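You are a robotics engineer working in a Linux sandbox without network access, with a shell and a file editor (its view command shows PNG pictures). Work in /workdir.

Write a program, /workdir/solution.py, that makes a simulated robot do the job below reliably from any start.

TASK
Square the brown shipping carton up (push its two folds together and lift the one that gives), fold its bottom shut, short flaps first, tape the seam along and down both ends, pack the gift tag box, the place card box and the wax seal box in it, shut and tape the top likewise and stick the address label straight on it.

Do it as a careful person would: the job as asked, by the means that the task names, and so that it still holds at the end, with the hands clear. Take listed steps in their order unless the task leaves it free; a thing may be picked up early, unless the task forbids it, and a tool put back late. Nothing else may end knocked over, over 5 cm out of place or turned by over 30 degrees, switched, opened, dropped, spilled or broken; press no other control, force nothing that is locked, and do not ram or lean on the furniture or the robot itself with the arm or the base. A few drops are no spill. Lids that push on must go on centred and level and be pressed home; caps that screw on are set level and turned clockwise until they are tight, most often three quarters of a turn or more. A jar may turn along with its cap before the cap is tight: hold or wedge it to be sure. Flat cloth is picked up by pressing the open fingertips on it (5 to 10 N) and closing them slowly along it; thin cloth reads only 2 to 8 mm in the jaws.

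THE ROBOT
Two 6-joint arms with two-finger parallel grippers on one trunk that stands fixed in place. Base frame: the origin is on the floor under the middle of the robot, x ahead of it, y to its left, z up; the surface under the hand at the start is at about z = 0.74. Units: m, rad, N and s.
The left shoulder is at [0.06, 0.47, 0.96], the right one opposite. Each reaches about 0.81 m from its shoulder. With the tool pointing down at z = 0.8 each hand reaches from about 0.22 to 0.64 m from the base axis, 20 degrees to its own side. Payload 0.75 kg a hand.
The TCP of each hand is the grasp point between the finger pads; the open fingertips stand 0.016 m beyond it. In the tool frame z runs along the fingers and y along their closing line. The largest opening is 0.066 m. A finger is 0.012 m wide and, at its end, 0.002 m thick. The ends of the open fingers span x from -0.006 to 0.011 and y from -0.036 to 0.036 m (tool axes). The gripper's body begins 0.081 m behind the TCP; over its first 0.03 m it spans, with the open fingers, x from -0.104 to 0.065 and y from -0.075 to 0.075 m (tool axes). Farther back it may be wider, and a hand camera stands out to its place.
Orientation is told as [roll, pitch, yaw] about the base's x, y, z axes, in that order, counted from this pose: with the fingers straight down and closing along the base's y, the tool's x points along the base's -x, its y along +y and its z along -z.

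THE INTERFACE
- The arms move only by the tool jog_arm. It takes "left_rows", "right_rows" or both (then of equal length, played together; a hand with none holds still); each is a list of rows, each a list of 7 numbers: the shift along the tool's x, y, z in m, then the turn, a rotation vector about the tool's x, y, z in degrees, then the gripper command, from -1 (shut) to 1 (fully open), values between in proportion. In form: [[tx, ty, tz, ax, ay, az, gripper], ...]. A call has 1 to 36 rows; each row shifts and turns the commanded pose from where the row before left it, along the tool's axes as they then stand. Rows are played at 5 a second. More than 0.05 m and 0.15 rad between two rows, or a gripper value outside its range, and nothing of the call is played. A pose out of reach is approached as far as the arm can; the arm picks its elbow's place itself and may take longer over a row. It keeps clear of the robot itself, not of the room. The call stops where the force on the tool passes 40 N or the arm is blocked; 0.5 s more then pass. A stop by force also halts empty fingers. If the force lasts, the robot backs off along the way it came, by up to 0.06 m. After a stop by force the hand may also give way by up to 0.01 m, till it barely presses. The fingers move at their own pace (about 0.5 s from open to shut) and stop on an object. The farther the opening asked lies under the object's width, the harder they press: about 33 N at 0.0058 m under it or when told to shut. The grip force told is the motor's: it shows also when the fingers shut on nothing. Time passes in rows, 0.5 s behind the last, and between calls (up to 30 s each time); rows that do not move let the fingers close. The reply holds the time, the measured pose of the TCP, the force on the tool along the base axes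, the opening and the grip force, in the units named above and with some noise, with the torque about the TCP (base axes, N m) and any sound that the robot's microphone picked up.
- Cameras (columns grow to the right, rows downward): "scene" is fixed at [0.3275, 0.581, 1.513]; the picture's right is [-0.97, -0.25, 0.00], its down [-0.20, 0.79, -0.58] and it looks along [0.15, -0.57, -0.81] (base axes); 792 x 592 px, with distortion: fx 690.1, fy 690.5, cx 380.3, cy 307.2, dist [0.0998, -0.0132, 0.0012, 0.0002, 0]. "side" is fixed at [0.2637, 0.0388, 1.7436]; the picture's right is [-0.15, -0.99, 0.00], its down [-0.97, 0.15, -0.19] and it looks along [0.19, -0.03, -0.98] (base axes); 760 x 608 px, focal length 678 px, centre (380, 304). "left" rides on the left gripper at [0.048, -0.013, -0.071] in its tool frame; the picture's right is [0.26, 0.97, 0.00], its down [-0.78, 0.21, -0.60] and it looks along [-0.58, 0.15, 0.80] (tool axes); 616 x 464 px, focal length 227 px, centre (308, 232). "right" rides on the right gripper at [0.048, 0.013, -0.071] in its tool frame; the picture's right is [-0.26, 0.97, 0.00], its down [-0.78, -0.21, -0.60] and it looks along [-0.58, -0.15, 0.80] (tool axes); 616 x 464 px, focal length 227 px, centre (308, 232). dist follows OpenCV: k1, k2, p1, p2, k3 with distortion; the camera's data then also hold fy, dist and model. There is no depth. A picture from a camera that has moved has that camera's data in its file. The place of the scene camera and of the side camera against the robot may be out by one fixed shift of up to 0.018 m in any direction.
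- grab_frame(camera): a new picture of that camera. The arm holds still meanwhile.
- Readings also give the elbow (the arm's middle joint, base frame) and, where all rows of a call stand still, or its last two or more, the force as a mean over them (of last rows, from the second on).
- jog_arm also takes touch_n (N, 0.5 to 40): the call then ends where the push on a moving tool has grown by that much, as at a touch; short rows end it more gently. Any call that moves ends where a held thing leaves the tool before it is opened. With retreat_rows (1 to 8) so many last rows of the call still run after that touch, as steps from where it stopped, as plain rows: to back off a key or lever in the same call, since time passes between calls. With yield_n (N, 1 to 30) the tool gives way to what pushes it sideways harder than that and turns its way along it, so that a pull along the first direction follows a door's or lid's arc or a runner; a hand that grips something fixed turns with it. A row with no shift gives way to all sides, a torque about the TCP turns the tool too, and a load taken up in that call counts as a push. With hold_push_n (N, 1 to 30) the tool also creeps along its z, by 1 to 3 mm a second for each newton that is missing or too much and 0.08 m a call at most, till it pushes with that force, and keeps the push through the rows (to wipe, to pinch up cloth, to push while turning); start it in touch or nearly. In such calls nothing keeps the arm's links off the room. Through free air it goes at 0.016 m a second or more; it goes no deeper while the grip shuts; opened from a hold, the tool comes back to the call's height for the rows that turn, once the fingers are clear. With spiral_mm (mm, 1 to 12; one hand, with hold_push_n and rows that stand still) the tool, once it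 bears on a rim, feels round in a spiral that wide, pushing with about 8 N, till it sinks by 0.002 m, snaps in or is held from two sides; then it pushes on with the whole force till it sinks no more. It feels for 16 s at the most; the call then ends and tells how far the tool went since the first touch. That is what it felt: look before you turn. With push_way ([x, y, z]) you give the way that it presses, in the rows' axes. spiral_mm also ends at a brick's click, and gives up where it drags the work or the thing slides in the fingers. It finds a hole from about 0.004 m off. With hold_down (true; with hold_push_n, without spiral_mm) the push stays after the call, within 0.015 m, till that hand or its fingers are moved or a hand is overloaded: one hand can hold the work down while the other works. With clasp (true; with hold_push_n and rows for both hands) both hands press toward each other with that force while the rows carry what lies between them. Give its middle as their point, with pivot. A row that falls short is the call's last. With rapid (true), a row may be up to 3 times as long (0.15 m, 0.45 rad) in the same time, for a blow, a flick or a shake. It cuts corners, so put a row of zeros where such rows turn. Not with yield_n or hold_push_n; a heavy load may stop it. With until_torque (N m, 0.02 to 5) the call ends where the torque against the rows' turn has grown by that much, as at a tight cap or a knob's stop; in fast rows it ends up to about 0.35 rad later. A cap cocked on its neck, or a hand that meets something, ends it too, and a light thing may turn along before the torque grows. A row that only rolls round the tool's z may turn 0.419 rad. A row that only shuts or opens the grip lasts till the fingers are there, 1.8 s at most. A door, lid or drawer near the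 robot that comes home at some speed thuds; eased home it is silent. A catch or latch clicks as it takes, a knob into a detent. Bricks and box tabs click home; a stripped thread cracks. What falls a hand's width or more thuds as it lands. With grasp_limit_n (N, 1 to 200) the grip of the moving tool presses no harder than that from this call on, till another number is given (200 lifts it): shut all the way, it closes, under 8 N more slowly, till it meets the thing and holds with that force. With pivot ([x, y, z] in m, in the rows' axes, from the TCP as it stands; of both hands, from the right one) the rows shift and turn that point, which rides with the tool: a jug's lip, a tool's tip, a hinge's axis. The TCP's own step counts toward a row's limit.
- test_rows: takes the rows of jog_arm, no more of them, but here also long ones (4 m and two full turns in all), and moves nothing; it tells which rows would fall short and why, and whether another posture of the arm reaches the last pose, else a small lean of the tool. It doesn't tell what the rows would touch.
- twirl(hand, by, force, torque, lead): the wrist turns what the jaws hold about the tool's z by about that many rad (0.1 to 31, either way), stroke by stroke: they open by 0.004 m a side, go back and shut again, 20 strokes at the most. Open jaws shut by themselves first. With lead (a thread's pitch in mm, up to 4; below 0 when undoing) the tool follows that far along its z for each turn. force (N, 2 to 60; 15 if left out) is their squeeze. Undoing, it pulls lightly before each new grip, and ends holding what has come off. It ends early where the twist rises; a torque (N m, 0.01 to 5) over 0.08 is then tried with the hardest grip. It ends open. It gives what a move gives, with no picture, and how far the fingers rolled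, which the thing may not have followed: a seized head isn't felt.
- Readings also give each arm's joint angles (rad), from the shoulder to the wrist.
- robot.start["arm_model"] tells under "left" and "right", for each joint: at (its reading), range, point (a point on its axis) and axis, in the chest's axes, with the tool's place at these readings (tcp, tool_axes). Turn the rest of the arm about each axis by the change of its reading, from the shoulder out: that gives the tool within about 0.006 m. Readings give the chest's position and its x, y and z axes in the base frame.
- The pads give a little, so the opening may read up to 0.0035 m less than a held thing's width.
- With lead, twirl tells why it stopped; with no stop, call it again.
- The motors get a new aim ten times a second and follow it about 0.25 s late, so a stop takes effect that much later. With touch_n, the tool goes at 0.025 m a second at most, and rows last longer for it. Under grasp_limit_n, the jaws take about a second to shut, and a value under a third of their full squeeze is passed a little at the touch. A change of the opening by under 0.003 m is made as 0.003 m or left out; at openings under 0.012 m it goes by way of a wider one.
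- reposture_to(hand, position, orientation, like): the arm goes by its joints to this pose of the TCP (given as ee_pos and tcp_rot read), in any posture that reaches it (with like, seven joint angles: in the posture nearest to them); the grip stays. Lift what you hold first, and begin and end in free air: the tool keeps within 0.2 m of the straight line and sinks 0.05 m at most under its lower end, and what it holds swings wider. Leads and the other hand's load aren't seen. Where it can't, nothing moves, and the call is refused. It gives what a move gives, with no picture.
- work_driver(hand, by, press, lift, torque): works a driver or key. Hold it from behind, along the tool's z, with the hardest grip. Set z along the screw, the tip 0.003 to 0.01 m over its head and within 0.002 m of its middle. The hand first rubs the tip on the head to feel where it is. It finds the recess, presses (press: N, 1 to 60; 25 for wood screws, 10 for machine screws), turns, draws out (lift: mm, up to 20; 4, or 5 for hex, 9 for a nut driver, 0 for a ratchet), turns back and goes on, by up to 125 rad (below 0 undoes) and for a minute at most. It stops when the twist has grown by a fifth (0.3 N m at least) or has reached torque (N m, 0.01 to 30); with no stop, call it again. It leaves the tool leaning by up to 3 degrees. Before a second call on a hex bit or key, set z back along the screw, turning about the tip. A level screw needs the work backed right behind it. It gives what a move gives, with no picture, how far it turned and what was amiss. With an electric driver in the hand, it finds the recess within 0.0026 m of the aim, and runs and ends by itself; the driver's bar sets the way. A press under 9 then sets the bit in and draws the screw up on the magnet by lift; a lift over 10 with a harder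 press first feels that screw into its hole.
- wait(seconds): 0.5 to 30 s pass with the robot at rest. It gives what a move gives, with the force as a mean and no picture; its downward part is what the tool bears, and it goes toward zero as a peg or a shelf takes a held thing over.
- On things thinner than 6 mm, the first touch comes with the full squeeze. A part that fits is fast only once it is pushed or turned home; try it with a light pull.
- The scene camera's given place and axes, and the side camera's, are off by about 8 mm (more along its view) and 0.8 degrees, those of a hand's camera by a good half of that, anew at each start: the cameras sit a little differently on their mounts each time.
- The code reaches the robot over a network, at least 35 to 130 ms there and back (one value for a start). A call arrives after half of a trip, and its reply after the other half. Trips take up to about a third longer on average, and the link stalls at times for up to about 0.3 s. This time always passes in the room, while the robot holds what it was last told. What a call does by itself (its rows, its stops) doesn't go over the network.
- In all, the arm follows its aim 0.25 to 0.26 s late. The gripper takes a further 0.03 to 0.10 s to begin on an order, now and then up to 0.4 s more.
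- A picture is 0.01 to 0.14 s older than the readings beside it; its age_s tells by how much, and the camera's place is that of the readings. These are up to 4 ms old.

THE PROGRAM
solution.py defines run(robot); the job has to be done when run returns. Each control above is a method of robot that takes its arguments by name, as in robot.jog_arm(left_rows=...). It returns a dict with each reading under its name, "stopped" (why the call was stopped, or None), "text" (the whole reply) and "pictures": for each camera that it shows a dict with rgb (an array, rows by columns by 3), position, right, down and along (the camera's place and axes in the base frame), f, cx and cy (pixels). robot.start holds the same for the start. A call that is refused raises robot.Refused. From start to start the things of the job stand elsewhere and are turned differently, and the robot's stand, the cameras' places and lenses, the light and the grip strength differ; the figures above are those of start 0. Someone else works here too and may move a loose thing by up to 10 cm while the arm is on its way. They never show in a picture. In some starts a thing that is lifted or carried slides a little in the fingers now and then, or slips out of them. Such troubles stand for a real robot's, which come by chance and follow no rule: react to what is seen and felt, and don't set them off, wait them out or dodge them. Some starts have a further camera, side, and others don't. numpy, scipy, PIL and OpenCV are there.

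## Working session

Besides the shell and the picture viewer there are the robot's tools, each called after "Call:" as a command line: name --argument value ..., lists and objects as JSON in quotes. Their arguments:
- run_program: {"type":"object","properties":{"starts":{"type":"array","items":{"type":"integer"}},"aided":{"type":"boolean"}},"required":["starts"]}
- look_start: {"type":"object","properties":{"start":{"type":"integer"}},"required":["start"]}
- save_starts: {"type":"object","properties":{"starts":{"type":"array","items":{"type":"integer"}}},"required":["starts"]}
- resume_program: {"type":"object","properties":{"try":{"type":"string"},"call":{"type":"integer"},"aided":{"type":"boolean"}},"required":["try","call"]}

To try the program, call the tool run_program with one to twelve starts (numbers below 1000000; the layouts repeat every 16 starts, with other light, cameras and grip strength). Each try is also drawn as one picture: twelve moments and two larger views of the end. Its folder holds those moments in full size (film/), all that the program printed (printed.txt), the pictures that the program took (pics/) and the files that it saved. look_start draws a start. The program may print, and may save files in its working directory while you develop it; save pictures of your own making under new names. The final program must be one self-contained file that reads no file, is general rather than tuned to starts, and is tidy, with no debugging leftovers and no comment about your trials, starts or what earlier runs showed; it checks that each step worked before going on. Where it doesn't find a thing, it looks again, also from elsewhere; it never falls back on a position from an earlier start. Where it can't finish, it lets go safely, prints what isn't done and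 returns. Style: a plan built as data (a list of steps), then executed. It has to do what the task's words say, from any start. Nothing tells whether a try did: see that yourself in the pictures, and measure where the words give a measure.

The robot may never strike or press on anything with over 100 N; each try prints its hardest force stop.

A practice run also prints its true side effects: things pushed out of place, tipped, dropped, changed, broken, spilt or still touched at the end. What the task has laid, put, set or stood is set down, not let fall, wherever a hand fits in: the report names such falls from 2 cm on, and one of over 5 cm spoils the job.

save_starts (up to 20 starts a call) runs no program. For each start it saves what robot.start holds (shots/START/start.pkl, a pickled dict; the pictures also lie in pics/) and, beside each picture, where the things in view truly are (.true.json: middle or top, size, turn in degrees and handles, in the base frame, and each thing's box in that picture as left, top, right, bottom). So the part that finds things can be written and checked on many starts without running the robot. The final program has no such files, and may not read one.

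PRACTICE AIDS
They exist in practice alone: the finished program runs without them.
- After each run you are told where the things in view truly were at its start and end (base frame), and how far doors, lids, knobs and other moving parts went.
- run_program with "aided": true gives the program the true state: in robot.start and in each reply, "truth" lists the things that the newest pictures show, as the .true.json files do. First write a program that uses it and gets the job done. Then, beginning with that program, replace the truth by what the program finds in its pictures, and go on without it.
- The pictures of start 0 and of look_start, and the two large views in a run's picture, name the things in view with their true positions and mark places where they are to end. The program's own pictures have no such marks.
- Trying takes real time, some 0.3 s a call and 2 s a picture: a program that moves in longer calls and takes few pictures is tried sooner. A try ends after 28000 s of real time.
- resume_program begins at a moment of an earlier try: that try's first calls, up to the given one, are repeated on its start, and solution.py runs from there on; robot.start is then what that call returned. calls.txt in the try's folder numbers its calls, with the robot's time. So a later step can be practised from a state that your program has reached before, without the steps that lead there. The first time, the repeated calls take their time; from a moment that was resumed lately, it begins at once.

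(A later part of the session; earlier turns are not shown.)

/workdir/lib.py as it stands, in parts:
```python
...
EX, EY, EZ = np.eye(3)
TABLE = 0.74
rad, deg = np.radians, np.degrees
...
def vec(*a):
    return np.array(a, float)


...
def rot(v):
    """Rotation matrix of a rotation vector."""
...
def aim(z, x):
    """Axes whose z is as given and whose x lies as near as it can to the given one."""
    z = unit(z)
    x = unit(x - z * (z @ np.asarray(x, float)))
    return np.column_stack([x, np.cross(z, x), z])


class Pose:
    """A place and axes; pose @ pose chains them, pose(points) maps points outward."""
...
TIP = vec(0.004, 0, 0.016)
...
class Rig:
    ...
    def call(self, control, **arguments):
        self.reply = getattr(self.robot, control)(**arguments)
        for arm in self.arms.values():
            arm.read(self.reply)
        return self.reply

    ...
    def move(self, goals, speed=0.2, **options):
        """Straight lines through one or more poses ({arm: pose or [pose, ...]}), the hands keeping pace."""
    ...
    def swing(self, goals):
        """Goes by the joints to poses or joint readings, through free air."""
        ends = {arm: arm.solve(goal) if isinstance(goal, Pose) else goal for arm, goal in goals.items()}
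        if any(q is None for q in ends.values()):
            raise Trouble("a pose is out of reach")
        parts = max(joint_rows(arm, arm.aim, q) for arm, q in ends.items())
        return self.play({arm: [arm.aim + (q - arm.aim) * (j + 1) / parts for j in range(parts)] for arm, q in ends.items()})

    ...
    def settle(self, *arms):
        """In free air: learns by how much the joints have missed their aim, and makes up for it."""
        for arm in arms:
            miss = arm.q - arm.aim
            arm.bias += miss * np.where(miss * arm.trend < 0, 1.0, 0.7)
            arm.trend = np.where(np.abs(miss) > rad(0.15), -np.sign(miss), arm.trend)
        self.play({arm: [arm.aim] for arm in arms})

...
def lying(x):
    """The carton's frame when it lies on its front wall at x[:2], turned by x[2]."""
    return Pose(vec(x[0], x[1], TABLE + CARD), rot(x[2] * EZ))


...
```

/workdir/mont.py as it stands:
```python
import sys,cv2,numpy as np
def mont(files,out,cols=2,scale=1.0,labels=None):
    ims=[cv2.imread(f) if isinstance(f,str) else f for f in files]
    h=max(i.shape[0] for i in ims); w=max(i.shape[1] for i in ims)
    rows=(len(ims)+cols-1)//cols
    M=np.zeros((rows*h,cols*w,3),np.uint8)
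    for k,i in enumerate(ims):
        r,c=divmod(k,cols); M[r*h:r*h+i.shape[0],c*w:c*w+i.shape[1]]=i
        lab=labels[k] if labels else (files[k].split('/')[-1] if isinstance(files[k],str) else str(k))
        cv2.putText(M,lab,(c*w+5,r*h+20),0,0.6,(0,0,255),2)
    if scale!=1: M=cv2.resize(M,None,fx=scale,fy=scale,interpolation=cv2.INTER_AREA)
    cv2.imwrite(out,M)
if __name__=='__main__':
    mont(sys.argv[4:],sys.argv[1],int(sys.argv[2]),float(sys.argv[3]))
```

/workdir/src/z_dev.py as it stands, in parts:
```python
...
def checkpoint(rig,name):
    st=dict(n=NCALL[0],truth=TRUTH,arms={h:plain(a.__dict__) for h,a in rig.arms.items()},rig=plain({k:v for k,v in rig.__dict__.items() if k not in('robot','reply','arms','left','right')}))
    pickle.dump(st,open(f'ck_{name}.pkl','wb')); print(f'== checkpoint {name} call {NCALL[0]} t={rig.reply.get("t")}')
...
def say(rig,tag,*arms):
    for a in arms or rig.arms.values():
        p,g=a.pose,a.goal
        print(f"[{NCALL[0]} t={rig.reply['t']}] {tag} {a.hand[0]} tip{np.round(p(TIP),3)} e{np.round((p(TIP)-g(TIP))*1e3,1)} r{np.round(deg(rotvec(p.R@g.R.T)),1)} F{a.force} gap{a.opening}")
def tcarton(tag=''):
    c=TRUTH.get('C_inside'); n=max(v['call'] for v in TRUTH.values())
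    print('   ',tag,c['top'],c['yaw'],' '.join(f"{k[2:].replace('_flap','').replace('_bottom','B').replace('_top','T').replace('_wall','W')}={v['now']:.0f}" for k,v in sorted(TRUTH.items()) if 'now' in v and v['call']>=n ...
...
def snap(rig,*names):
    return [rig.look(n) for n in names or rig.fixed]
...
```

View /workdir/runs/018_start15/film.png

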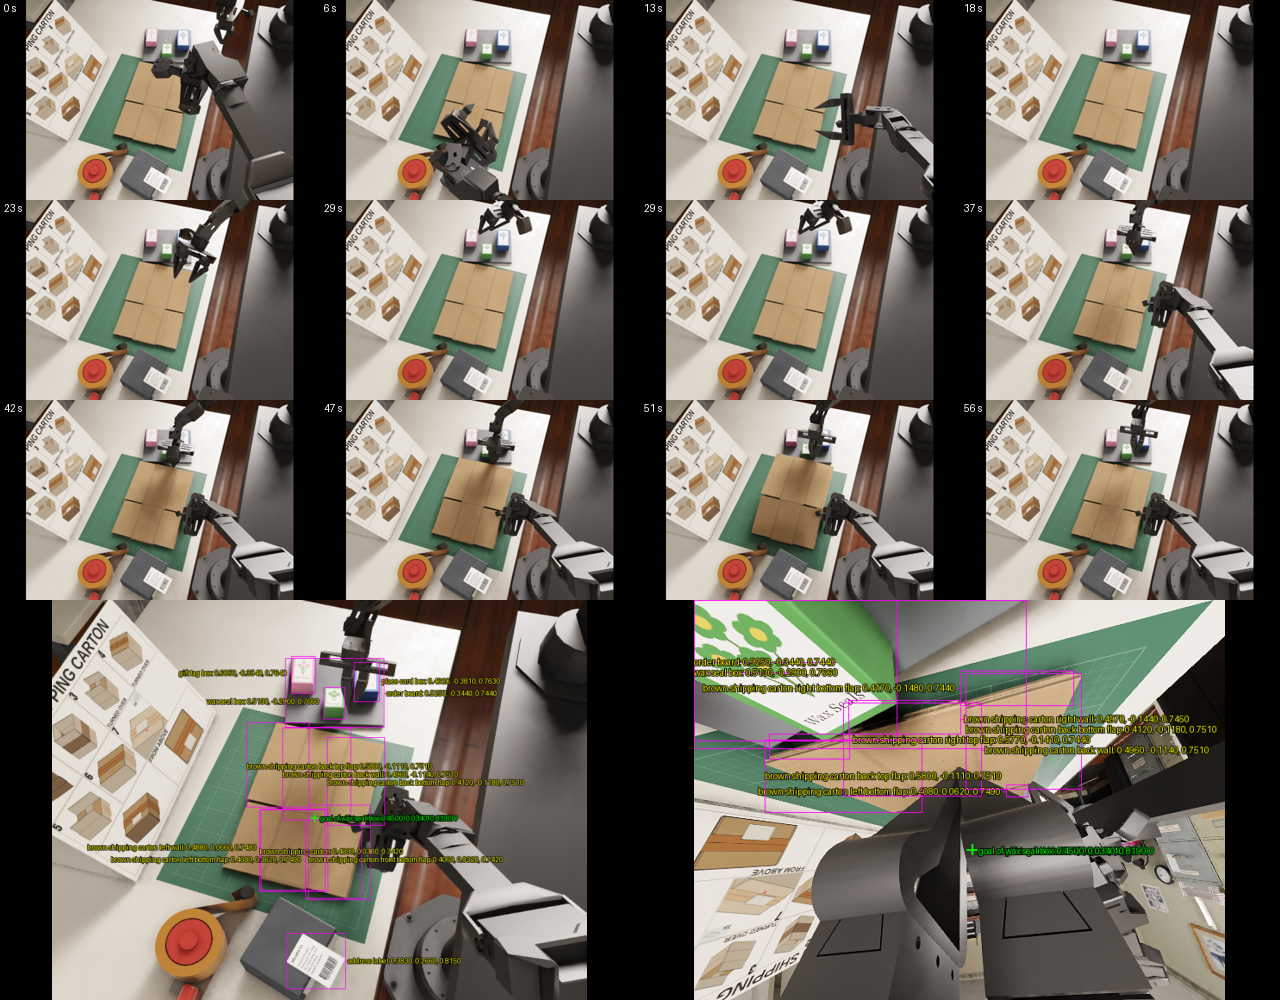

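```bash
cd /workdir; cat > e.py <<'E'
RESUME='/workdir/runs/017_start15/ck_cal.pkl'
def main(rig):
    L,R=rig.left,rig.right
    C=lying(rig.flat); u,v=C.R[:,0],C.R[:,1]; o=vec(*C.p[:2],TABLE)
    def tilt(d,t): return d*np.sin(rad(t))-EZ*np.cos(rad(t))
    def at(p,R,E): return Pose(p-R@E,R)
    EP,EM=vec(0.009,0,0.016),vec(-0.001,0,0.016)
    def RL(t): return rot(rad(-12)*v)@aim(tilt(v,t),v)
    def RR(t): return aim(tilt(-u,t),u)
    pl=o+0.01*u-0.13*v; pr=o+0.262*u-0.03*v
    L.grip=-1; R.grip=-1
    rig.swing({L:at(pl+0.08*EZ,RL(22),EP),R:at(pr+0.08*EZ,RR(14),EM)})
    rig.move({L:at(pl+0.02*EZ,RL(22),EP),R:at(pr+0.02*EZ,RR(14),EM)}); rig.settle(L,R); say(rig,'above')
    rig.move({L:at(pl+0.008*EZ,RL(22),EP),R:at(pr+0.004*EZ,RR(14),EM)},0.05); say(rig,'down'); snap(rig,'side'); tcarton()
    def th(): return TRUTH['C_left_wall']['now']
    rig.move({L:at(pl+0.016*v+0.008*EZ,RL(22),EP)},0.02); say(rig,'wedge',L); tcarton()
    L.push=-8*EZ
    rig.move({L:at(pl+0.016*v+0.005*EZ,RL(22),EP)},0.02); say(rig,'press',L); tcarton()
    def arc(t,r=0.148): return o+(0.106+r*np.cos(rad(t)))*u+(r*np.sin(rad(t))-0.002)*EZ-0.03*v
    R.push=-2*u
    for t in (2,8,18):
        rig.move({R:at(arc(t),RR(14+t*0.8),EM)},0.04); say(rig,f'lift{t}',R); tcarton(th())
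    L.push=0*EZ
    rig.move({L:at(pl+0.016*v+0.011*EZ,RL(36),EP)},0.05); say(rig,'tilt',L); tcarton()
    rig.move({L:at(pl+0.026*v+0.013*EZ,RL(41),EP),R:at(arc(25),RR(34),EM)},0.04); say(rig,'in'); tcarton()
    L.push=-10*EZ
    rig.move({L:at(pl+0.026*v+0.009*EZ,RL(41),EP)},0.04); say(rig,'pin',L); tcarton(); snap(rig,'left','scene','side')
    def arc2(t,r=0.135): return o+0.105*u+0.0035*EZ+r*(np.cos(rad(t))*u+np.sin(rad(t))*EZ)+0.004*(np.sin(rad(t))*u-np.cos(rad(t))*EZ)-0.03*v
    R.push=-1*u
    for t in (35,50,70):
        rig.move({R:at(arc(t),RR(min(60,14+t*0.8)),EM)},0.06); say(rig,f'lift{t}',R); tcarton(th())
    snap(rig,'scene','side')
    checkpoint(rig,'sq')
    for top in (70,90,110,130,150):
        rig.move({R:[at(arc2(t),RR(60),TIP) for t in range(70,top+1,10)]},0.08); say(rig,f'to{top}',R); tcarton(th())
        if top in (90,130): snap(rig,'scene','side')
        rig.move({R:[at(arc2(t),RR(60),TIP) for t in range(top,max(top-70,25),-10)]},0.1); say(rig,f'back',R); tcarton(th())
        rig.move({R:[at(arc2(t),RR(60),TIP) for t in range(min(70,max(top-60,30)),71,10)]},0.1)
E
./mk e.py
```

```text
(no output)
```

Call:
resume_program --try "017_start15" --call 28 --aided true

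```text
start 15: the program ran to its end; ended at 94 s after 40 calls; force stops 0; side effects: order left bottom is still touched; picture: runs/020_start15/film.png
truly, at the start (base frame, m): brown shipping carton middle [0.482, 0.034, 0.742], turned -87.0 degrees; gift tag box middle [0.605, -0.354, 0.764], turned -165.0 degrees; brown shipping carton inside top [0.443, 0.032, 0.818], turned -87.0 degrees; place card box middle [0.462, -0.381, 0.763], turned -165.0 degrees; wax seal box middle [0.513, -0.29, 0.766], turned -165.0 degrees; address label middle [0.383, 0.266, 0.815], turned -103.0 degrees; brown shipping carton left bottom flap middle [0.401, 0.06, 0.748], turned to 0.0 degrees (shut 90.0, open 0.0); brown shipping carton front bottom flap middle [0.399, 0.029, 0.742], turned to 0.0 degrees (shut 90.0, open 0.0); brown shipping carton left wall middle [0.481, 0.064, 0.748], turned to 2.0 degrees (shut 90.0, open 0.0); label feeder middle [0.427, 0.256, 0.777], turned -103.0 degrees; brown shipping carton back bottom flap middle [0.406, -0.12, 0.751], turned to 0.0 degrees (shut 90.0, open 0.0); brown shipping carton left top flap middle [0.561, 0.068, 0.748], turned to 0.0 degrees (shut 90.0, open 0.0); brown shipping carton front top flap middle [0.566, 0.038, 0.742], turned to 0.0 degrees (shut 90.0, open 0.0); brown shipping carton back wall middle [0.49, -0.116, 0.751], turned to 178.0 degrees (shut 90.0, open 0.0); brown shipping carton back top flap middle [0.574, -0.112, 0.751], turned to 0.0 degrees (shut 90.0, open 0.0); red tape gun middle [0.58, 0.33, 0.769], turned -90.0 degrees
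truly, at the end (base frame, m): brown shipping carton middle [0.497, 0.044, 0.742], turned -86.0 degrees; gift tag box middle [0.605, -0.354, 0.764], turned -165.0 degrees; brown shipping carton inside top [0.458, 0.041, 0.819], turned -86.0 degrees; place card box middle [0.462, -0.381, 0.763], turned -165.0 degrees; wax seal box middle [0.513, -0.29, 0.766], turned -165.0 degrees; address label middle [0.383, 0.266, 0.815], turned -103.0 degrees; brown shipping carton front bottom flap middle [0.414, 0.037, 0.742], turned to -0.0 degrees (shut 90.0, open 0.0); brown shipping carton left bottom flap middle [0.415, 0.068, 0.748], turned to 0.6 degrees (shut 90.0, open 0.0); brown shipping carton back bottom flap middle [0.425, -0.112, 0.751], turned to 0.1 degrees (shut 90.0, open 0.0); brown shipping carton back wall middle [0.509, -0.106, 0.751], turned to 178.0 degrees (shut 90.0, open 0.0); brown shipping carton left wall middle [0.495, 0.074, 0.748], turned to 2.0 degrees (shut 90.0, open 0.0); brown shipping carton back top flap middle [0.593, -0.099, 0.751], turned to 0.1 degrees (shut 90.0, open 0.0); brown shipping carton left top flap middle [0.575, 0.08, 0.748], turned to 0.1 degrees (shut 90.0, open 0.0); brown shipping carton front top flap middle [0.581, 0.05, 0.742], turned to 0.1 degrees (shut 90.0, open 0.0); label feeder middle [0.427, 0.256, 0.777], turned -103.0 degrees; order board middle [0.525, -0.344, 0.744], turned -165.0 degrees
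truly, parts that move: brown shipping carton left bottom flap turns from 90 (shut) to 0 (open) degrees: 0 at the start, 0 to 0.6 on the way, 0.6 at the end; brown shipping carton front bottom flap turns from 90 (shut) to 0 (open) degrees: 0 at the start, -0.1 to 0 on the way, -0 at the end; brown shipping carton left wall turns from 90 (shut) to 0 (open) degrees: 2 at the start, 2 to 15.6 on the way, 2 at the end; brown shipping carton back bottom flap turns from 90 (shut) to 0 (open) degrees: 0 at the start, 0 to 0.1 on the way, 0.1 at the end; brown shipping carton left top flap turns from 90 (shut) to 0 (open) degrees: 0 at the start, 0 to 0.1 on the way, 0.1 at the end; brown shipping carton front top flap turns from 90 (shut) to 0 (open) degrees: 0 at the start, 0 to 0.1 on the way, 0.1 at the end; brown shipping carton back wall turns from 90 (shut) to 0 (open) degrees: 178 at the start, 164.4 to 178 on the way, 178 at the end; brown shipping carton back top flap turns from 90 (shut) to 0 (open) degrees: 0 at the start, 0 to 0.1 on the way, 0.1 at the end
```

```bash
cd /workdir; ./last
```

```text
## runs/020_start15
[31 t=39.0] above l tip[0.354 0.019 0.757] e[ 0.6  2.5 -1.4] r[0.4 0.2 0.3] F[ 0.3 -1.2  1.8] gap0.0
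[31 t=39.0] above r tip[ 0.47  -0.233  0.758] e[-0.6  1.4 -0.5] r[ 0.2 -0.   0. ] F[2.8 1.3 4.3] gap0.0
[32 t=40.0] down l tip[0.355 0.02  0.746] e[ 1.5  2.9 -0.5] r[0.4 0.  0.4] F[-1.3  3.9  3.7] gap0.0
[32 t=40.0] down r tip[ 0.47  -0.234  0.743] e[-0.9  0.2  0.1] r[-0.  -0.1  0. ] F[ 1.6 -0.5  4.4] gap0.0
     [0.443, 0.032, 0.818] -87.0 backB=0 backT=0 backW=178 frontB=0 frontT=0 leftB=0 leftT=0 leftW=2
[34 t=41.7] wedge l tip[0.369 0.019 0.746] e[-0.5  1.1 -0.4] r[0.  0.1 0.2] F[-4.6  8.   2.1] gap0.0
     [0.447, 0.034, 0.818] -89.0 backB=0 backT=0 backW=178 frontB=0 frontT=0 leftB=0 leftT=0 leftW=2
[35 t=42.5] press l tip[0.37  0.019 0.744] e[0.8 1.2 0.7] r[ 0.1 -0.1  0.2] F[-4.6  8.7 14.2] gap0.0
     [0.448, 0.033, 0.819] -89.0 backB=0 backT=0 backW=178 frontB=-0 frontT=0 leftB=0 leftT=0 leftW=2
[36 t=43.5] lift2 r tip[ 0.472 -0.228  0.743] e[ 1.6 -2.4  0.9] r[ 0.1 -0.1 -0.1] F[-9.8 -8.7  6.2] gap0.0
    2.0 [0.448, 0.033, 0.819] -89.0 backB=0 backT=0 backW=178 frontB=-0 frontT=0 leftB=0 leftT=0 leftW=2
[37 t=44.9] lift8 r tip[ 0.47  -0.227  0.755] e[ 0.1 -2.7 -1.7] r[0.  0.1 0.2] F[ 9.3  3.3 -8.1] gap0.0
    6.7 [0.448, 0.033, 0.819] -89.0 backB=0 backT=0 backW=173 frontB=-0 frontT=0 leftB=0 leftT=0 leftW=7
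[38 t=46.8] lift18 r tip[ 0.47  -0.223  0.779] e[ 0.2 -4.  -2.3] r[-0.2  0.2 -0.2] F[ 9.2  1.8 -6.7] gap0.0
    15.6 [0.447, 0.033, 0.82] -89.0 backB=0 backT=0 backW=164 frontB=-0 frontT=0 leftB=0 leftT=0 leftW=16
[39 t=49.2] tilt l tip[0.372 0.019 0.748] e[1.5 1.7 0.3] r[0.2 0.1 0.3] F[ 0.1 -1.1  3.9] gap0.0
     [0.449, 0.039, 0.822] -89.0 backB=0 backT=0 backW=168 frontB=-0 frontT=0 leftB=0 leftT=0 leftW=12
[40 t=50.8] in l tip[0.383 0.019 0.751] e[2.4 1.7 1.4] r[0.1 0.  0.5] F[-3.9  9.   3.5] gap0.0
[40 t=50.8] in r tip[ 0.466 -0.207  0.798] e[-3.7  4.3  0. ] r[0.2 0.1 0.8] F[ 9.2  4.1 -5.9] gap0.0
     [0.457, 0.042, 0.819] -86.0 backB=0 backT=0 backW=178 frontB=-0 frontT=0 leftB=0 leftT=0 leftW=2
[41 t=51.6] pin l tip[0.383 0.019 0.75 ] e[3. 1. 4.] r[-0.2 -0.4  0.5] F[-7.1  9.1 18.3] gap0.0
     [0.457, 0.042, 0.819] -86.0 backB=0 backT=0 backW=178 frontB=-0 frontT=0 leftB=1 leftT=0 leftW=2
[45 t=53.6] lift35 r tip[ 0.466 -0.196  0.82 ] e[-2.6  2.   0.3] r[ 0.1 -0.2  0.3] F[ 8.7  3.  -6.1] gap0.0
    2.0 [0.457, 0.042, 0.819] -86.0 backB=0 backT=0 backW=178 frontB=-0 frontT=0 leftB=1 leftT=0 leftW=2
[46 t=55.4] lift50 r tip[ 0.465 -0.169  0.846] e[-2.6  2.1 -1.1] r[0.1 0.2 0.3] F[0.1 0.4 1.1] gap0.0
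    2.0 [0.457, 0.042, 0.819] -86.0 backB=0 backT=0 backW=178 frontB=-0 frontT=0 leftB=1 leftT=0 leftW=2
[47 t=57.0] lift70 r tip[ 0.464 -0.125  0.873] e[-1.3  1.1  0.6] r[ 0.1 -0.1  0.3] F[-7.3 -3.3  2.3] gap0.0
    2.0 [0.457, 0.042, 0.819] -86.0 backB=0 backT=0 backW=178 frontB=-0 frontT=0 leftB=1 leftT=0 leftW=2
== checkpoint sq call 49 t=57.0
[50 t=58.2] to70 r tip[ 0.465 -0.121  0.87 ] e[-0.7  1.8  1. ] r[ 0.1 -0.4  0.3] F[-7.  -3.4  1.6] gap0.0
    2.0 [0.457, 0.042, 0.819] -86.0 backB=0 backT=0 backW=178 frontB=-0 frontT=0 leftB=1 leftT=0 leftW=2
[51 t=60.6] back r tip[ 0.466 -0.19   0.807] e[-2.7  1.6 -0.3] r[-0.1 -0.1  0.4] F[0.8 0.2 3.3] gap0.0
    2.0 [0.458, 0.041, 0.819] -86.0 backB=0 backT=0 backW=178 frontB=-0 frontT=0 leftB=1 leftT=0 leftW=2
[53 t=64.7] to90 r tip[ 0.461 -0.074  0.879] e[-2.3  2.2  0.5] r[ 0.3 -0.   0.5] F[-7.3 -4.8  2. ] gap0.0
    2.0 [0.458, 0.041, 0.819] -86.0 backB=0 backT=0 backW=178 frontB=-0 frontT=0 leftB=1 leftT=0 leftW=2
[56 t=68.3] back r tip[ 0.466 -0.189  0.807] e[-2.4  2.1 -0.3] r[ 0.1 -0.1  0.3] F[0.5 1.6 2.9] gap0.0
    2.0 [0.458, 0.041, 0.819] -86.0 backB=0 backT=0 backW=178 frontB=-0 frontT=0 leftB=1 leftT=0 leftW=2
[58 t=73.3] to110 r tip[ 0.458 -0.027  0.873] e[-2.6  2.8  1.2] r[-0.   0.   0.4] F[-6.2 -6.1  2.5] gap0.0
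    2.0 [0.458, 0.041, 0.819] -86.0 backB=0 backT=0 backW=178 frontB=-0 frontT=0 leftB=1 leftT=0 leftW=2
[59 t=76.5] back r tip[ 0.465 -0.16   0.845] e[-2.5  2.2  0.2] r[0.2 0.  0.4] F[0.4 1.2 1.5] gap0.0
    2.0 [0.458, 0.041, 0.819] -86.0 backB=0 backT=0 backW=178 frontB=-0 frontT=0 leftB=1 leftT=0 leftW=2
[61 t=81.3] to130 r tip[0.456 0.014 0.851] e[-3.   2.9  1.3] r[-0.1  0.1  0.1] F[-7.1 -7.1  3.6] gap0.0
    2.0 [0.458, 0.041, 0.819] -86.0 backB=0 backT=0 backW=178 frontB=-0 frontT=0 leftB=1 leftT=0 leftW=2
[64 t=84.9] back r tip[ 0.462 -0.121  0.869] e[-2.9  1.2  0.2] r[ 0.1 -0.1  0.4] F[ 9.7  4.2 -4.6] gap0.0
    2.0 [0.458, 0.041, 0.819] -86.0 backB=0 backT=0 backW=178 frontB=-0 frontT=0 leftB=1 leftT=0 leftW=2
[66 t=89.8] to150 r tip[0.455 0.044 0.816] e[-2.2  1.6  1.5] r[ 0.4 -0.   0.2] F[-7.  -7.9  3.5] gap0.0
    2.0 [0.458, 0.041, 0.819] -86.0 backB=0 backT=0 backW=178 frontB=-0 frontT=0 leftB=1 leftT=0 leftW=2
[67 t=93.0] back r tip[ 0.46  -0.074  0.878] e[-2.7  2.  -0.5] r[-0.1 -0.2  0.4] F[ 9.4  6.4 -5.5] gap0.0
    2.0 [0.458, 0.041, 0.819] -86.0 backB=0 backT=0 backW=178 frontB=-0 frontT=0 leftB=1 leftT=0 leftW=2
033_side.png 042_left.png 043_scene.png 044_side.png 048_scene.png 049_side.png 054_scene.png 055_side.png 062_scene.png 063_side.png 
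```

```bash
cd /workdir; cat > e.py <<'E'
RESUME='/workdir/runs/017_start15/ck_cal.pkl'
def main(rig):
    L,R=rig.left,rig.right
    C=lying(rig.flat); u,v=C.R[:,0],C.R[:,1]; o=vec(*C.p[:2],TABLE)
    def tilt(d,t): return d*np.sin(rad(t))-EZ*np.cos(rad(t))
    def at(p,R,E): return Pose(p-R@E,R)
    EP,EM=vec(0.009,0,0.016),vec(-0.001,0,0.016)
    def RL(t): return rot(rad(-12)*v)@aim(tilt(v,t),v)
    def RR(t): return aim(tilt(-u,t),u)
    pl=o+0.025*u-0.13*v; pr=o+0.262*u-0.03*v
    L.grip=-1; R.grip=-1; T=34
    rig.swing({L:at(pl+0.08*EZ,RL(T),EP),R:at(pr+0.08*EZ,RR(14),EM)})
    rig.move({L:at(pl+0.02*EZ,RL(T),EP),R:at(pr+0.02*EZ,RR(14),EM)}); rig.settle(L,R); say(rig,'above')
    rig.move({L:at(pl+0.009*EZ,RL(T),EP),R:at(pr+0.004*EZ,RR(14),EM)},0.05); say(rig,'down'); snap(rig,'side'); tcarton()
    def th(): return TRUTH['C_left_wall']['now']
    rig.move({L:at(pl+0.016*v+0.009*EZ,RL(T),EP)},0.02); say(rig,'wedge',L); tcarton()
    L.push=-8*EZ+1.5*v
    rig.move({L:at(pl+0.016*v+0.006*EZ,RL(T),EP)},0.02); say(rig,'press',L); tcarton()
    def arc(t,r=0.148): return o+(0.106+r*np.cos(rad(t)))*u+(r*np.sin(rad(t))-0.002)*EZ-0.03*v
    R.push=-3*u
    for t in (2,8,18,30,45,60):
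        rig.move({R:at(arc(t),RR(14+t*0.8),EM)},0.05); say(rig,f'lift{t}',R); tcarton(th())
        if th()<t-12: snap(rig,'left','scene','side'); return
    def arc2(t,r=0.135): return o+0.105*u+0.0035*EZ+r*(np.cos(rad(t))*u+np.sin(rad(t))*EZ)+0.004*(np.sin(rad(t))*u-np.cos(rad(t))*EZ)-0.03*v
    R.push=-1*u
    snap(rig,'scene','side')
    checkpoint(rig,'sq')
    for top in (70,90,110,130,150):
        rig.move({R:[at(arc2(t),RR(60),TIP) for t in range(70,top+1,10)]},0.08); say(rig,f'to{top}',R); tcarton(th())
        if th()<30: return
        if top in (90,130): snap(rig,'scene','side')
        for t in range(top-10,30,-10):
            rig.move({R:at(arc2(t),RR(60),TIP)},0.1); print('  back',t,th())
            if th()>t+12: break
E
./mk e.py
```

```text
(no output)
```

Call:
resume_program --try "017_start15" --call 28 --aided true

```text
start 15: the program ran to its end; ended at 47 s after 13 calls; force stops 0; side effects: none; picture: runs/021_start15/film.png
truly, at the start (base frame, m): brown shipping carton middle [0.482, 0.034, 0.742], turned -87.0 degrees; gift tag box middle [0.605, -0.354, 0.764], turned -165.0 degrees; brown shipping carton inside top [0.443, 0.032, 0.818], turned -87.0 degrees; place card box middle [0.462, -0.381, 0.763], turned -165.0 degrees; wax seal box middle [0.513, -0.29, 0.766], turned -165.0 degrees; address label middle [0.383, 0.266, 0.815], turned -103.0 degrees; brown shipping carton left bottom flap middle [0.401, 0.06, 0.748], turned to 0.0 degrees (shut 90.0, open 0.0); brown shipping carton front bottom flap middle [0.399, 0.029, 0.742], turned to 0.0 degrees (shut 90.0, open 0.0); brown shipping carton left wall middle [0.481, 0.064, 0.748], turned to 2.0 degrees (shut 90.0, open 0.0); label feeder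 middle [0.427, 0.256, 0.777], turned -103.0 degrees; brown shipping carton back bottom flap middle [0.406, -0.12, 0.751], turned to 0.0 degrees (shut 90.0, open 0.0); brown shipping carton left top flap middle [0.561, 0.068, 0.748], turned to 0.0 degrees (shut 90.0, open 0.0); brown shipping carton front top flap middle [0.566, 0.038, 0.742], turned to 0.0 degrees (shut 90.0, open 0.0); brown shipping carton back wall middle [0.49, -0.116, 0.751], turned to 178.0 degrees (shut 90.0, open 0.0); brown shipping carton back top flap middle [0.574, -0.112, 0.751], turned to 0.0 degrees (shut 90.0, open 0.0); red tape gun middle [0.58, 0.33, 0.769], turned -90.0 degrees
truly, at the end (base frame, m): brown shipping carton middle [0.49, 0.045, 0.742], turned -90.0 degrees; gift tag box middle [0.605, -0.354, 0.764], turned -165.0 degrees; brown shipping carton inside top [0.45, 0.046, 0.818], turned -90.0 degrees; place card box middle [0.462, -0.381, 0.763], turned -165.0 degrees; wax seal box middle [0.513, -0.29, 0.766], turned -165.0 degrees; address label middle [0.383, 0.266, 0.815], turned -103.0 degrees; brown shipping carton front bottom flap middle [0.406, 0.046, 0.742], turned to 0.0 degrees (shut 90.0, open 0.0); brown shipping carton left bottom flap middle [0.41, 0.076, 0.748], turned to 0.0 degrees (shut 90.0, open 0.0); brown shipping carton right wall middle [0.488, -0.135, 0.744], turned to 2.0 degrees (shut 90.0, open 0.0); brown shipping carton right bottom flap middle [0.408, -0.134, 0.744], turned to -0.0 degrees (shut 90.0, open 0.0); brown shipping carton back bottom flap middle [0.405, -0.104, 0.751], turned to 0.0 degrees (shut 90.0, open 0.0); brown shipping carton back wall middle [0.489, -0.105, 0.751], turned to 178.0 degrees (shut 90.0, open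 0.0); brown shipping carton right top flap middle [0.568, -0.135, 0.744], turned to -0.0 degrees (shut 90.0, open 0.0); brown shipping carton left wall middle [0.49, 0.075, 0.748], turned to 2.0 degrees (shut 90.0, open 0.0); order board middle [0.525, -0.344, 0.744], turned -165.0 degrees; brown shipping carton back top flap middle [0.573, -0.105, 0.751], turned to 0.0 degrees (shut 90.0, open 0.0)
truly, parts that move: brown shipping carton left bottom flap turns from 90 (shut) to 0 (open) degrees: 0 at the start, 0 to 0 on the way, 0 at the end; brown shipping carton front bottom flap turns from 90 (shut) to 0 (open) degrees: 0 at the start, 0 to 0 on the way, 0 at the end; brown shipping carton left wall turns from 90 (shut) to 0 (open) degrees: 2 at the start, 2 to 2 on the way, 2 at the end; brown shipping carton back bottom flap turns from 90 (shut) to 0 (open) degrees: 0 at the start, 0 to 0 on the way, 0 at the end; brown shipping carton left top flap turns from 90 (shut) to 0 (open) degrees: 0 at the start, 0 to 0 on the way, 0 at the end; brown shipping carton front top flap turns from 90 (shut) to 0 (open) degrees: 0 at the start, 0 to 0 on the way, 0 at the end; brown shipping carton back wall turns from 90 (shut) to 0 (open) degrees: 178 at the start, 178 to 178 on the way, 178 at the end; brown shipping carton back top flap turns from 90 (shut) to 0 (open) degrees: 0 at the start, 0 to 0 on the way, 0 at the end
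```

```bash
cd /workdir; ./last
```

```text
## runs/021_start15
[31 t=39.2] above l tip[0.356 0.002 0.756] e[ 0.9  0.7 -0.8] r[-0.3 -0.2  0.3] F[ 0.5 -2.6  1.8] gap0.0
[31 t=39.2] above r tip[ 0.469 -0.236  0.757] e[-1.9 -1.9 -2.1] r[-0.5  0.4  0.4] F[-2.9 -1.4  0.7] gap0.0
[32 t=40.2] down l tip[0.356 0.002 0.747] e[1.2 0.7 0.5] r[-0.2  0.1  0.3] F[-3.3  7.9  4.9] gap0.0
[32 t=40.2] down r tip[ 0.469 -0.235  0.743] e[-1.8 -0.8 -0.1] r[-0.3  0.3  0.3] F[-3.2 -3.1  7.8] gap0.0
     [0.443, 0.032, 0.818] -87.0 backB=0 backT=0 backW=178 frontB=0 frontT=0 leftB=0 leftT=0 leftW=2
[34 t=41.8] wedge l tip[0.371 0.002 0.747] e[-0.2 -0.   0.4] r[-0.3 -0.1  0.2] F[-3.4  9.1  3.4] gap0.0
     [0.448, 0.033, 0.818] -89.0 backB=0 backT=0 backW=178 frontB=0 frontT=0 leftB=0 leftT=0 leftW=2
[35 t=42.6] press l tip[0.371 0.003 0.745] e[0.3 0.8 1.4] r[-0.2 -0.1  0.6] F[-9.3 14.6 17.2] gap0.0
     [0.448, 0.033, 0.818] -89.0 backB=0 backT=0 backW=178 frontB=0 frontT=0 leftB=0 leftT=0 leftW=2
[36 t=43.4] lift2 r tip[ 0.468 -0.219  0.743] e[-2.2  6.7  1.1] r[0.3 0.  1. ] F[-6.1 -3.9  4.1] gap0.0
    2.0 [0.45, 0.043, 0.819] -90.0 backB=0 backT=0 backW=178 frontB=0 frontT=0 leftB=0 leftT=0 leftW=2
[37 t=44.6] lift8 r tip[ 0.466 -0.216  0.757] e[-4.5  8.3  0.4] r[0.2 0.  1.1] F[ 8.6  3.7 -6. ] gap0.0
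    2.0 [0.45, 0.046, 0.818] -90.0 backB=0 backT=0 backW=178 frontB=0 frontT=0 leftB=0 leftT=0 leftW=2
[38 t=46.3] lift18 r tip[ 0.465 -0.21   0.782] e[-5.3  8.5  0.2] r[0.3 0.1 1. ] F[ 9.1  4.9 -5.8] gap0.0
    2.0 [0.45, 0.046, 0.818] -90.0 backB=0 backT=0 backW=178 frontB=0 frontT=0 leftB=0 leftT=0 leftW=2
033_side.png 039_left.png 040_scene.png 041_side.png 
```

```bash
cd /workdir; cat > e.py <<'E'
RESUME='/workdir/runs/017_start15/ck_cal.pkl'
def main(rig):
    L,R=rig.left,rig.right
    C=lying(rig.flat); u,v=C.R[:,0],C.R[:,1]; o=vec(*C.p[:2],TABLE)
    def tilt(d,t): return d*np.sin(rad(t))-EZ*np.cos(rad(t))
    def at(p,R,E): return Pose(p-R@E,R)
    EP,EM=vec(0.004,0,0.016),vec(-0.001,0,0.016)
    def RL(t): return aim(tilt(v,t),-u)
    def RR(t): return aim(tilt(-u,t),u)
    pl=o+0.025*u-0.13*v; pr=o+0.262*u-0.03*v
    L.grip=-1; R.grip=-1; T=43
    rig.swing({L:at(pl+0.08*EZ,RL(T),EP),R:at(pr+0.08*EZ,RR(14),EM)})
    rig.move({L:at(pl+0.02*EZ,RL(T),EP),R:at(pr+0.02*EZ,RR(14),EM)}); rig.settle(L,R); say(rig,'above')
    rig.move({L:at(pl+0.008*EZ,RL(T),EP),R:at(pr+0.004*EZ,RR(14),EM)},0.05); say(rig,'down'); snap(rig,'side'); tcarton()
    def th(): return TRUTH['C_left_wall']['now']
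    rig.move({L:at(pl+0.016*v+0.008*EZ,RL(T),EP)},0.02); say(rig,'wedge',L); tcarton(); snap(rig,'left','side')
    L.push=-8*EZ+1.5*v
    rig.move({L:at(pl+0.016*v+0.005*EZ,RL(T),EP)},0.02); say(rig,'press',L); tcarton(); snap(rig,'left','side')
    def arc(t,r=0.148): return o+(0.106+r*np.cos(rad(t)))*u+(r*np.sin(rad(t))-0.002)*EZ-0.03*v
    R.push=-3*u
    for t in (2,8,18,30,45,60):
        rig.move({R:at(arc(t),RR(14+t*0.8),EM)},0.05); say(rig,f'lift{t}',R); tcarton(th())
        if th()<t-12: snap(rig,'left','scene','side'); return
    def arc2(t,r=0.135): return o+0.105*u+0.0035*EZ+r*(np.cos(rad(t))*u+np.sin(rad(t))*EZ)+0.004*(np.sin(rad(t))*u-np.cos(rad(t))*EZ)-0.03*v
    R.push=-1*u
    snap(rig,'scene','side')
    checkpoint(rig,'sq')
    for top in (70,90,110,130,150):
        rig.move({R:[at(arc2(t),RR(60),TIP) for t in range(70,top+1,10)]},0.08); say(rig,f'to{top}',R); tcarton(th())
        if th()<30: return
        if top in (90,130): snap(rig,'scene','side')
        for t in range(top-10,30,-10):
            rig.move({R:at(arc2(t),RR(60),TIP)},0.1); print('  back',t,th())
            if th()>t+12: break
E
./mk e.py
```

```text
(no output)
```

Call:
resume_program --try "017_start15" --call 28 --aided true

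```text
start 15: the program ran to its end; ended at 99 s after 59 calls; force stops 0; side effects: none; picture: runs/022_start15/film.png
truly, at the start (base frame, m): brown shipping carton middle [0.482, 0.034, 0.742], turned -87.0 degrees; gift tag box middle [0.605, -0.354, 0.764], turned -165.0 degrees; brown shipping carton inside top [0.443, 0.032, 0.818], turned -87.0 degrees; place card box middle [0.462, -0.381, 0.763], turned -165.0 degrees; wax seal box middle [0.513, -0.29, 0.766], turned -165.0 degrees; address label middle [0.383, 0.266, 0.815], turned -103.0 degrees; brown shipping carton left bottom flap middle [0.401, 0.06, 0.748], turned to 0.0 degrees (shut 90.0, open 0.0); brown shipping carton front bottom flap middle [0.399, 0.029, 0.742], turned to 0.0 degrees (shut 90.0, open 0.0); brown shipping carton left wall middle [0.481, 0.064, 0.748], turned to 2.0 degrees (shut 90.0, open 0.0); label feeder middle [0.427, 0.256, 0.777], turned -103.0 degrees; brown shipping carton back bottom flap middle [0.406, -0.12, 0.751], turned to 0.0 degrees (shut 90.0, open 0.0); brown shipping carton left top flap middle [0.561, 0.068, 0.748], turned to 0.0 degrees (shut 90.0, open 0.0); brown shipping carton front top flap middle [0.566, 0.038, 0.742], turned to 0.0 degrees (shut 90.0, open 0.0); brown shipping carton back wall middle [0.49, -0.116, 0.751], turned to 178.0 degrees (shut 90.0, open 0.0); brown shipping carton back top flap middle [0.574, -0.112, 0.751], turned to 0.0 degrees (shut 90.0, open 0.0); red tape gun middle [0.58, 0.33, 0.769], turned -90.0 degrees
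truly, at the end (base frame, m): brown shipping carton middle [0.507, 0.046, 0.742], turned -91.0 degrees; gift tag box middle [0.605, -0.354, 0.764], turned -165.0 degrees; brown shipping carton inside top [0.467, 0.047, 0.818], turned -91.0 degrees; place card box middle [0.462, -0.381, 0.763], turned -165.0 degrees; wax seal box middle [0.513, -0.29, 0.766], turned -165.0 degrees; address label middle [0.394, 0.269, 0.815], turned -89.0 degrees; brown shipping carton front bottom flap middle [0.423, 0.048, 0.743], turned to 1.3 degrees (shut 90.0, open 0.0); brown shipping carton right bottom flap middle [0.424, -0.067, 0.818], turned to 0.1 degrees (shut 90.0, open 0.0); brown shipping carton right wall middle [0.504, -0.069, 0.818], turned to 83.7 degrees (shut 90.0, open 0.0); brown shipping carton back bottom flap middle [0.422, 0.032, 0.895], turned to -0.2 degrees (shut 90.0, open 0.0); brown shipping carton right top flap middle [0.584, -0.07, 0.818], turned to -0.0 degrees (shut 90.0, open 0.0); brown shipping carton left bottom flap middle [0.429, 0.146, 0.818], turned to 1.4 degrees (shut 90.0, open 0.0); brown shipping carton back wall middle [0.506, 0.03, 0.895], turned to 96.3 degrees (shut 90.0, open 0.0); brown shipping carton left wall middle [0.509, 0.145, 0.818], turned to 83.7 degrees (shut 90.0, open 0.0); brown shipping carton back top flap middle [0.59, 0.028, 0.895], turned to 0.0 degrees (shut 90.0, open 0.0); brown shipping carton front top flap middle [0.59, 0.044, 0.742], turned to 0.7 degrees (shut 90.0, open 0.0)
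truly, parts that move: brown shipping carton left bottom flap turns from 90 (shut) to 0 (open) degrees: 0 at the start, 0 to 2.7 on the way, 1.4 at the end; brown shipping carton front bottom flap turns from 90 (shut) to 0 (open) degrees: 0 at the start, -1.3 to 1.6 on the way, 1.3 at the end; brown shipping carton left wall turns from 90 (shut) to 0 (open) degrees: 2 at the start, 2 to 135 on the way, 83.7 at the end; brown shipping carton back bottom flap turns from 90 (shut) to 0 (open) degrees: 0 at the start, -0.2 to 0 on the way, -0.2 at the end; brown shipping carton left top flap turns from 90 (shut) to 0 (open) degrees: 0 at the start, 0 to 0 on the way, 0 at the end; brown shipping carton front top flap turns from 90 (shut) to 0 (open) degrees: 0 at the start, 0 to 0.7 on the way, 0.7 at the end; brown shipping carton back wall turns from 90 (shut) to 0 (open) degrees: 178 at the start, 45 to 178 on the way, 96.3 at the end; brown shipping carton back top flap turns from 90 (shut) to 0 (open) degrees: 0 at the start, 0 to 0 on the way, 0 at the end
```

```bash
cd /workdir; ./last
```

```text
## runs/022_start15
[31 t=37.4] above l tip[0.36  0.003 0.759] e[ 1.6  0.9 -1.4] r[-0.5  0.   0.2] F[ 0.7 -4.4  1.6] gap0.0
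[31 t=37.4] above r tip[ 0.471 -0.235  0.758] e[ 0.6 -1.1 -1.2] r[-0.3 -0.2  0.3] F[1.2 0.3 2. ] gap0.0
[32 t=38.4] down l tip[0.362 0.004 0.749] e[2.7 1.2 0.7] r[-0.3 -0.3  0.4] F[-3.   9.6  4.9] gap0.0
[32 t=38.4] down r tip[ 0.47  -0.235  0.743] e[-0.7 -1.  -0. ] r[-0.2 -0.1  0.2] F[-0.5 -1.7  7.8] gap0.0
     [0.443, 0.032, 0.818] -87.0 backB=0 backT=0 backW=178 frontB=0 frontT=0 leftB=0 leftT=0 leftW=2
[34 t=40.0] wedge l tip[0.375 0.003 0.748] e[ 0.5 -0.5 -0.4] r[-0.4 -0.1 -0. ] F[-3.3 10.4  3.7] gap0.0
     [0.448, 0.033, 0.818] -89.0 backB=0 backT=0 backW=178 frontB=0 frontT=0 leftB=0 leftT=0 leftW=2
[37 t=41.1] press l tip[0.376 0.003 0.745] e[ 1.6 -0.6 -0.4] r[-0.4 -0.2  0.1] F[-7.  10.  11.5] gap0.0
     [0.449, 0.032, 0.819] -89.0 backB=0 backT=0 backW=178 frontB=-0 frontT=0 leftB=0 leftT=0 leftW=2
[40 t=42.5] lift2 r tip[ 0.473 -0.228  0.743] e[ 2.3 -2.3  1.1] r[ 0.1  0.  -0.2] F[-9. -8.  7.] gap0.0
    2.0 [0.449, 0.033, 0.819] -88.0 backB=0 backT=0 backW=178 frontB=-0 frontT=0 leftB=0 leftT=0 leftW=2
[41 t=43.7] lift8 r tip[ 0.471 -0.227  0.755] e[ 1.  -2.5 -1.5] r[-0.3 -0.1  0. ] F[ 9.7  1.4 -7. ] gap0.0
    7.0 [0.449, 0.033, 0.819] -88.0 backB=0 backT=0 backW=173 frontB=-0 frontT=0 leftB=0 leftT=0 leftW=7
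[42 t=45.4] lift18 r tip[ 0.471 -0.222  0.779] e[ 1.3 -3.2 -2. ] r[-0.2  0.2 -0.1] F[10.   0.5 -7.3] gap0.0
    16.6 [0.449, 0.033, 0.819] -88.0 backB=0 backT=0 backW=163 frontB=-0 frontT=0 leftB=0 leftT=0 leftW=17
[43 t=47.2] lift30 r tip[ 0.471 -0.208  0.807] e[ 1.4 -3.  -1.8] r[-0.2 -0.  -0.4] F[11.2  0.  -7.1] gap0.0
    28.7 [0.45, 0.033, 0.819] -88.0 backB=0 backT=0 backW=151 frontB=0 frontT=0 leftB=0 leftT=0 leftW=29
[44 t=49.2] lift45 r tip[ 0.469 -0.183  0.839] e[ 0.7 -2.2  0.2] r[-0.  -0.2 -0.2] F[ 6.7  0.1 -3.5] gap0.0
    44.1 [0.45, 0.033, 0.819] -88.0 backB=0 backT=0 backW=136 frontB=0 frontT=0 leftB=0 leftT=0 leftW=44
[45 t=51.2] lift60 r tip[ 0.465 -0.148  0.861] e[-1.4  1.8 -1. ] r[-0.   0.   0.3] F[-6.4 -4.   2.8] gap0.0
    60.5 [0.45, 0.034, 0.818] -88.0 backB=0 backT=0 backW=120 frontB=-0 frontT=0 leftB=0 leftT=0 leftW=60
== checkpoint sq call 47 t=51.2
[48 t=52.6] to70 r tip[ 0.467 -0.125  0.866] e[ 1.4 -2.4 -3. ] r[-0.3  0.   0.1] F[ 0.9 -1.7 -6.6] gap0.0
    70.1 [0.45, 0.034, 0.818] -88.0 backB=0 backT=0 backW=110 frontB=-0 frontT=0 leftB=0 leftW=70 rightB=-0 rightT=-0 rightW=70
  back 60 60.3
  back 50 51.7
  back 40 42.8
[52 t=58.2] to90 r tip[ 0.465 -0.078  0.878] e[ 1.9 -2.  -0.8] r[-0.2  0.  -0.3] F[-7.5 -6.4  2.4] gap0.0
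    90.0 [0.451, 0.034, 0.819] -88.0 backB=0 backT=0 backW=90 frontB=-0 frontT=0 leftB=0 leftW=90 rightB=-0 rightT=-0 rightW=90
  back 80 80.6
  back 70 71.2
  back 60 61.3
  back 50 52.0
  back 40 42.6
[60 t=66.9] to110 r tip[ 0.461 -0.031  0.873] e[ 0.8 -0.4  0.9] r[-0.  -0.  -0.2] F[-7.9 -6.9  3. ] gap0.0
    109.9 [0.451, 0.034, 0.818] -88.0 backB=0 backT=0 backW=70 frontB=-0 frontT=0 leftB=0 leftW=110 rightB=-0 rightT=-0 rightW=110
  back 100 100.8
  back 90 91.1
  back 80 81.2
  back 70 71.7
  back 60 61.7
  back 50 52.3
  back 40 46.0
[68 t=78.1] to130 r tip[0.464 0.004 0.853] e[ 5.9 -6.6  3.4] r[ 0.2  0.3 -0.5] F[-13.1 -16.2   7.5] gap0.0
    130.5 [0.454, 0.027, 0.823] -89.0 backB=0 backT=0 backW=50 frontB=-1 frontT=0 leftB=0 leftW=130 rightB=-0 rightT=-0 rightW=130
  back 120 121.4
  back 110 112.0
  back 100 102.3
  back 90 92.7
  back 80 82.9
  back 70 73.1
  back 60 69.6
  back 50 69.4
[79 t=91.0] to150 r tip[0.489 0.027 0.848] e[ 32.4 -15.   33.1] r[ 2.7 -1.8 -3.1] F[-14.  -23.8  22.8] gap0.0
    135.0 [0.483, 0.042, 0.823] -89.0 backB=0 backT=0 backW=45 frontB=1 frontT=1 leftB=0 leftW=135 rightB=-0 rightT=-0 rightW=135
  back 140 135.0
  back 130 127.9
  back 120 115.6
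  back 110 105.7
  back 100 95.7
  back 90 85.9
  back 80 83.8
  back 70 83.7
033_side.png 035_left.png 036_side.png 038_left.png 039_side.png 046_scene.png 047_side.png 053_scene.png 054_side.png 069_scene.png 070_side.png 
```

```bash
cd /workdir
python3 mont.py v/a.png 2 0.8 runs/022_start15/im/053_scene.png runs/022_start15/im/054_side.png runs/022_start15/im/069_scene.png runs/022_start15/im/038_left.png
```

```text
(no output)
```

View /workdir/v/a.png

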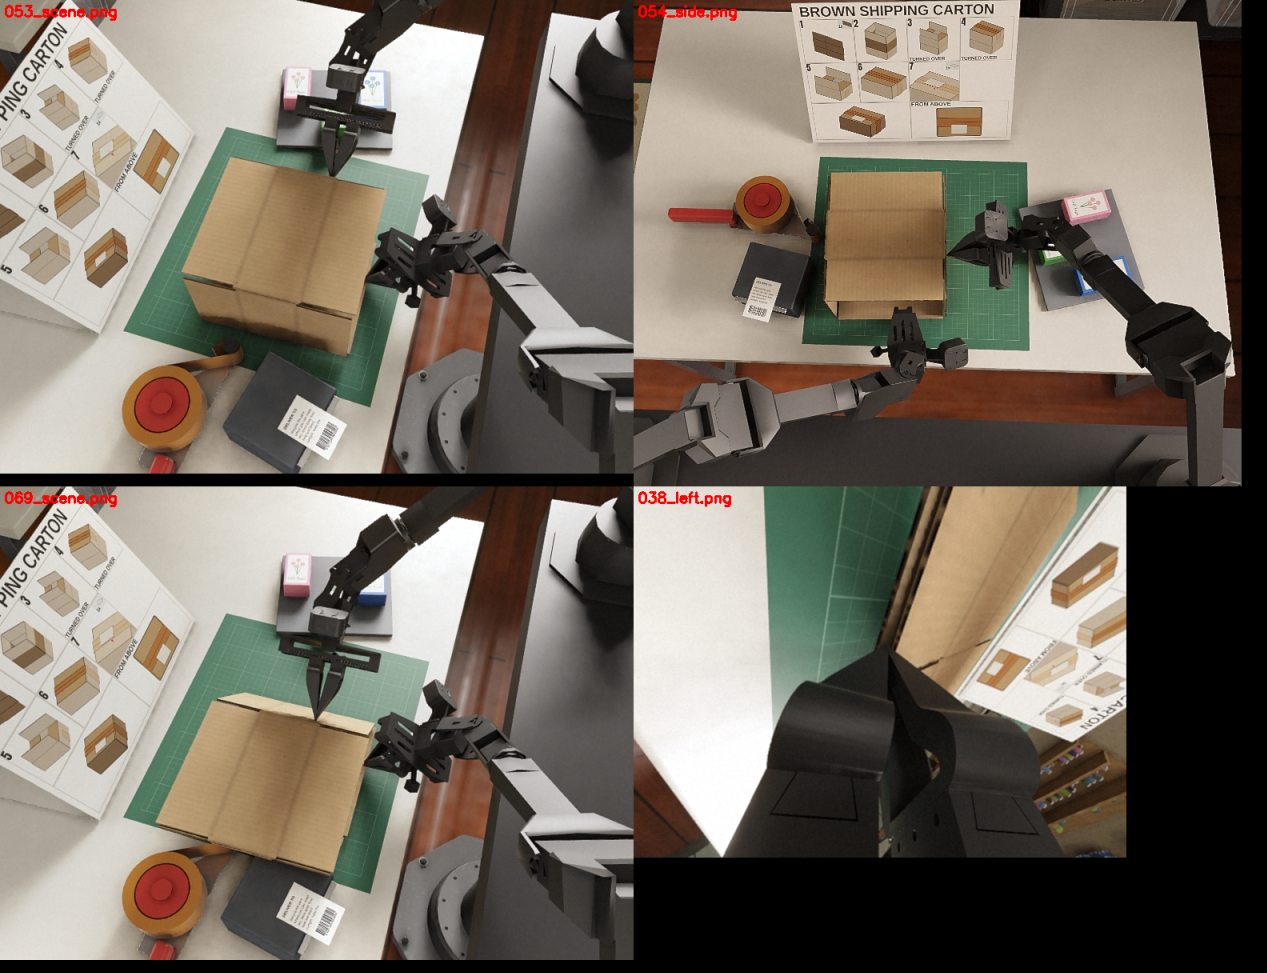

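```bash
cd /workdir; cat > e.py <<'E'
RESUME='/workdir/runs/022_start15/ck_sq.pkl'
def main(rig):
    L,R=rig.left,rig.right
    C=lying(rig.flat); u,v=C.R[:,0],C.R[:,1]; o=vec(*C.p[:2],TABLE)
    def tilt(d,t): return d*np.sin(rad(t))-EZ*np.cos(rad(t))
    def at(p,R,E): return Pose(p-R@E,R)
    EM=vec(-0.001,0,0.016)
    def RR(t): return aim(tilt(-u,t),u)
    def th(): return TRUTH['C_left_wall']['now']
    def arc2(t,r=0.135): return o+0.105*u+0.0035*EZ+r*(np.cos(rad(t))*u+np.sin(rad(t))*EZ)+0.004*(np.sin(rad(t))*u-np.cos(rad(t))*EZ)-0.03*v
    R.push=-1*u
    cur=60
    for top,hold in ((110,0),(110,4),(110,8),(110,16),(110,30),(110,60)):
        rig.move({R:[at(arc2(t),RR(60),TIP) for t in range(cur+10,top+1,10)]},0.2); say(rig,f'to{top}',R); tcarton(th())
        while hold>0: rig.call('wait',seconds=min(30,hold)); hold-=30
        cur=max(30,int((TRUTH.get('rest',40)-10)//10*10))
        rig.move({R:[at(arc2(t),RR(60),TIP) for t in range(top-10,cur-1,-10)]},0.2); TRUTH_rest=th(); print('   rest',th(),rig.reply['t'])
        if th()>cur+15: rig.call('wait',seconds=5); print('   rest5',th())
    checkpoint(rig,'set')
E
./mk e.py
```

```text
(no output)
```

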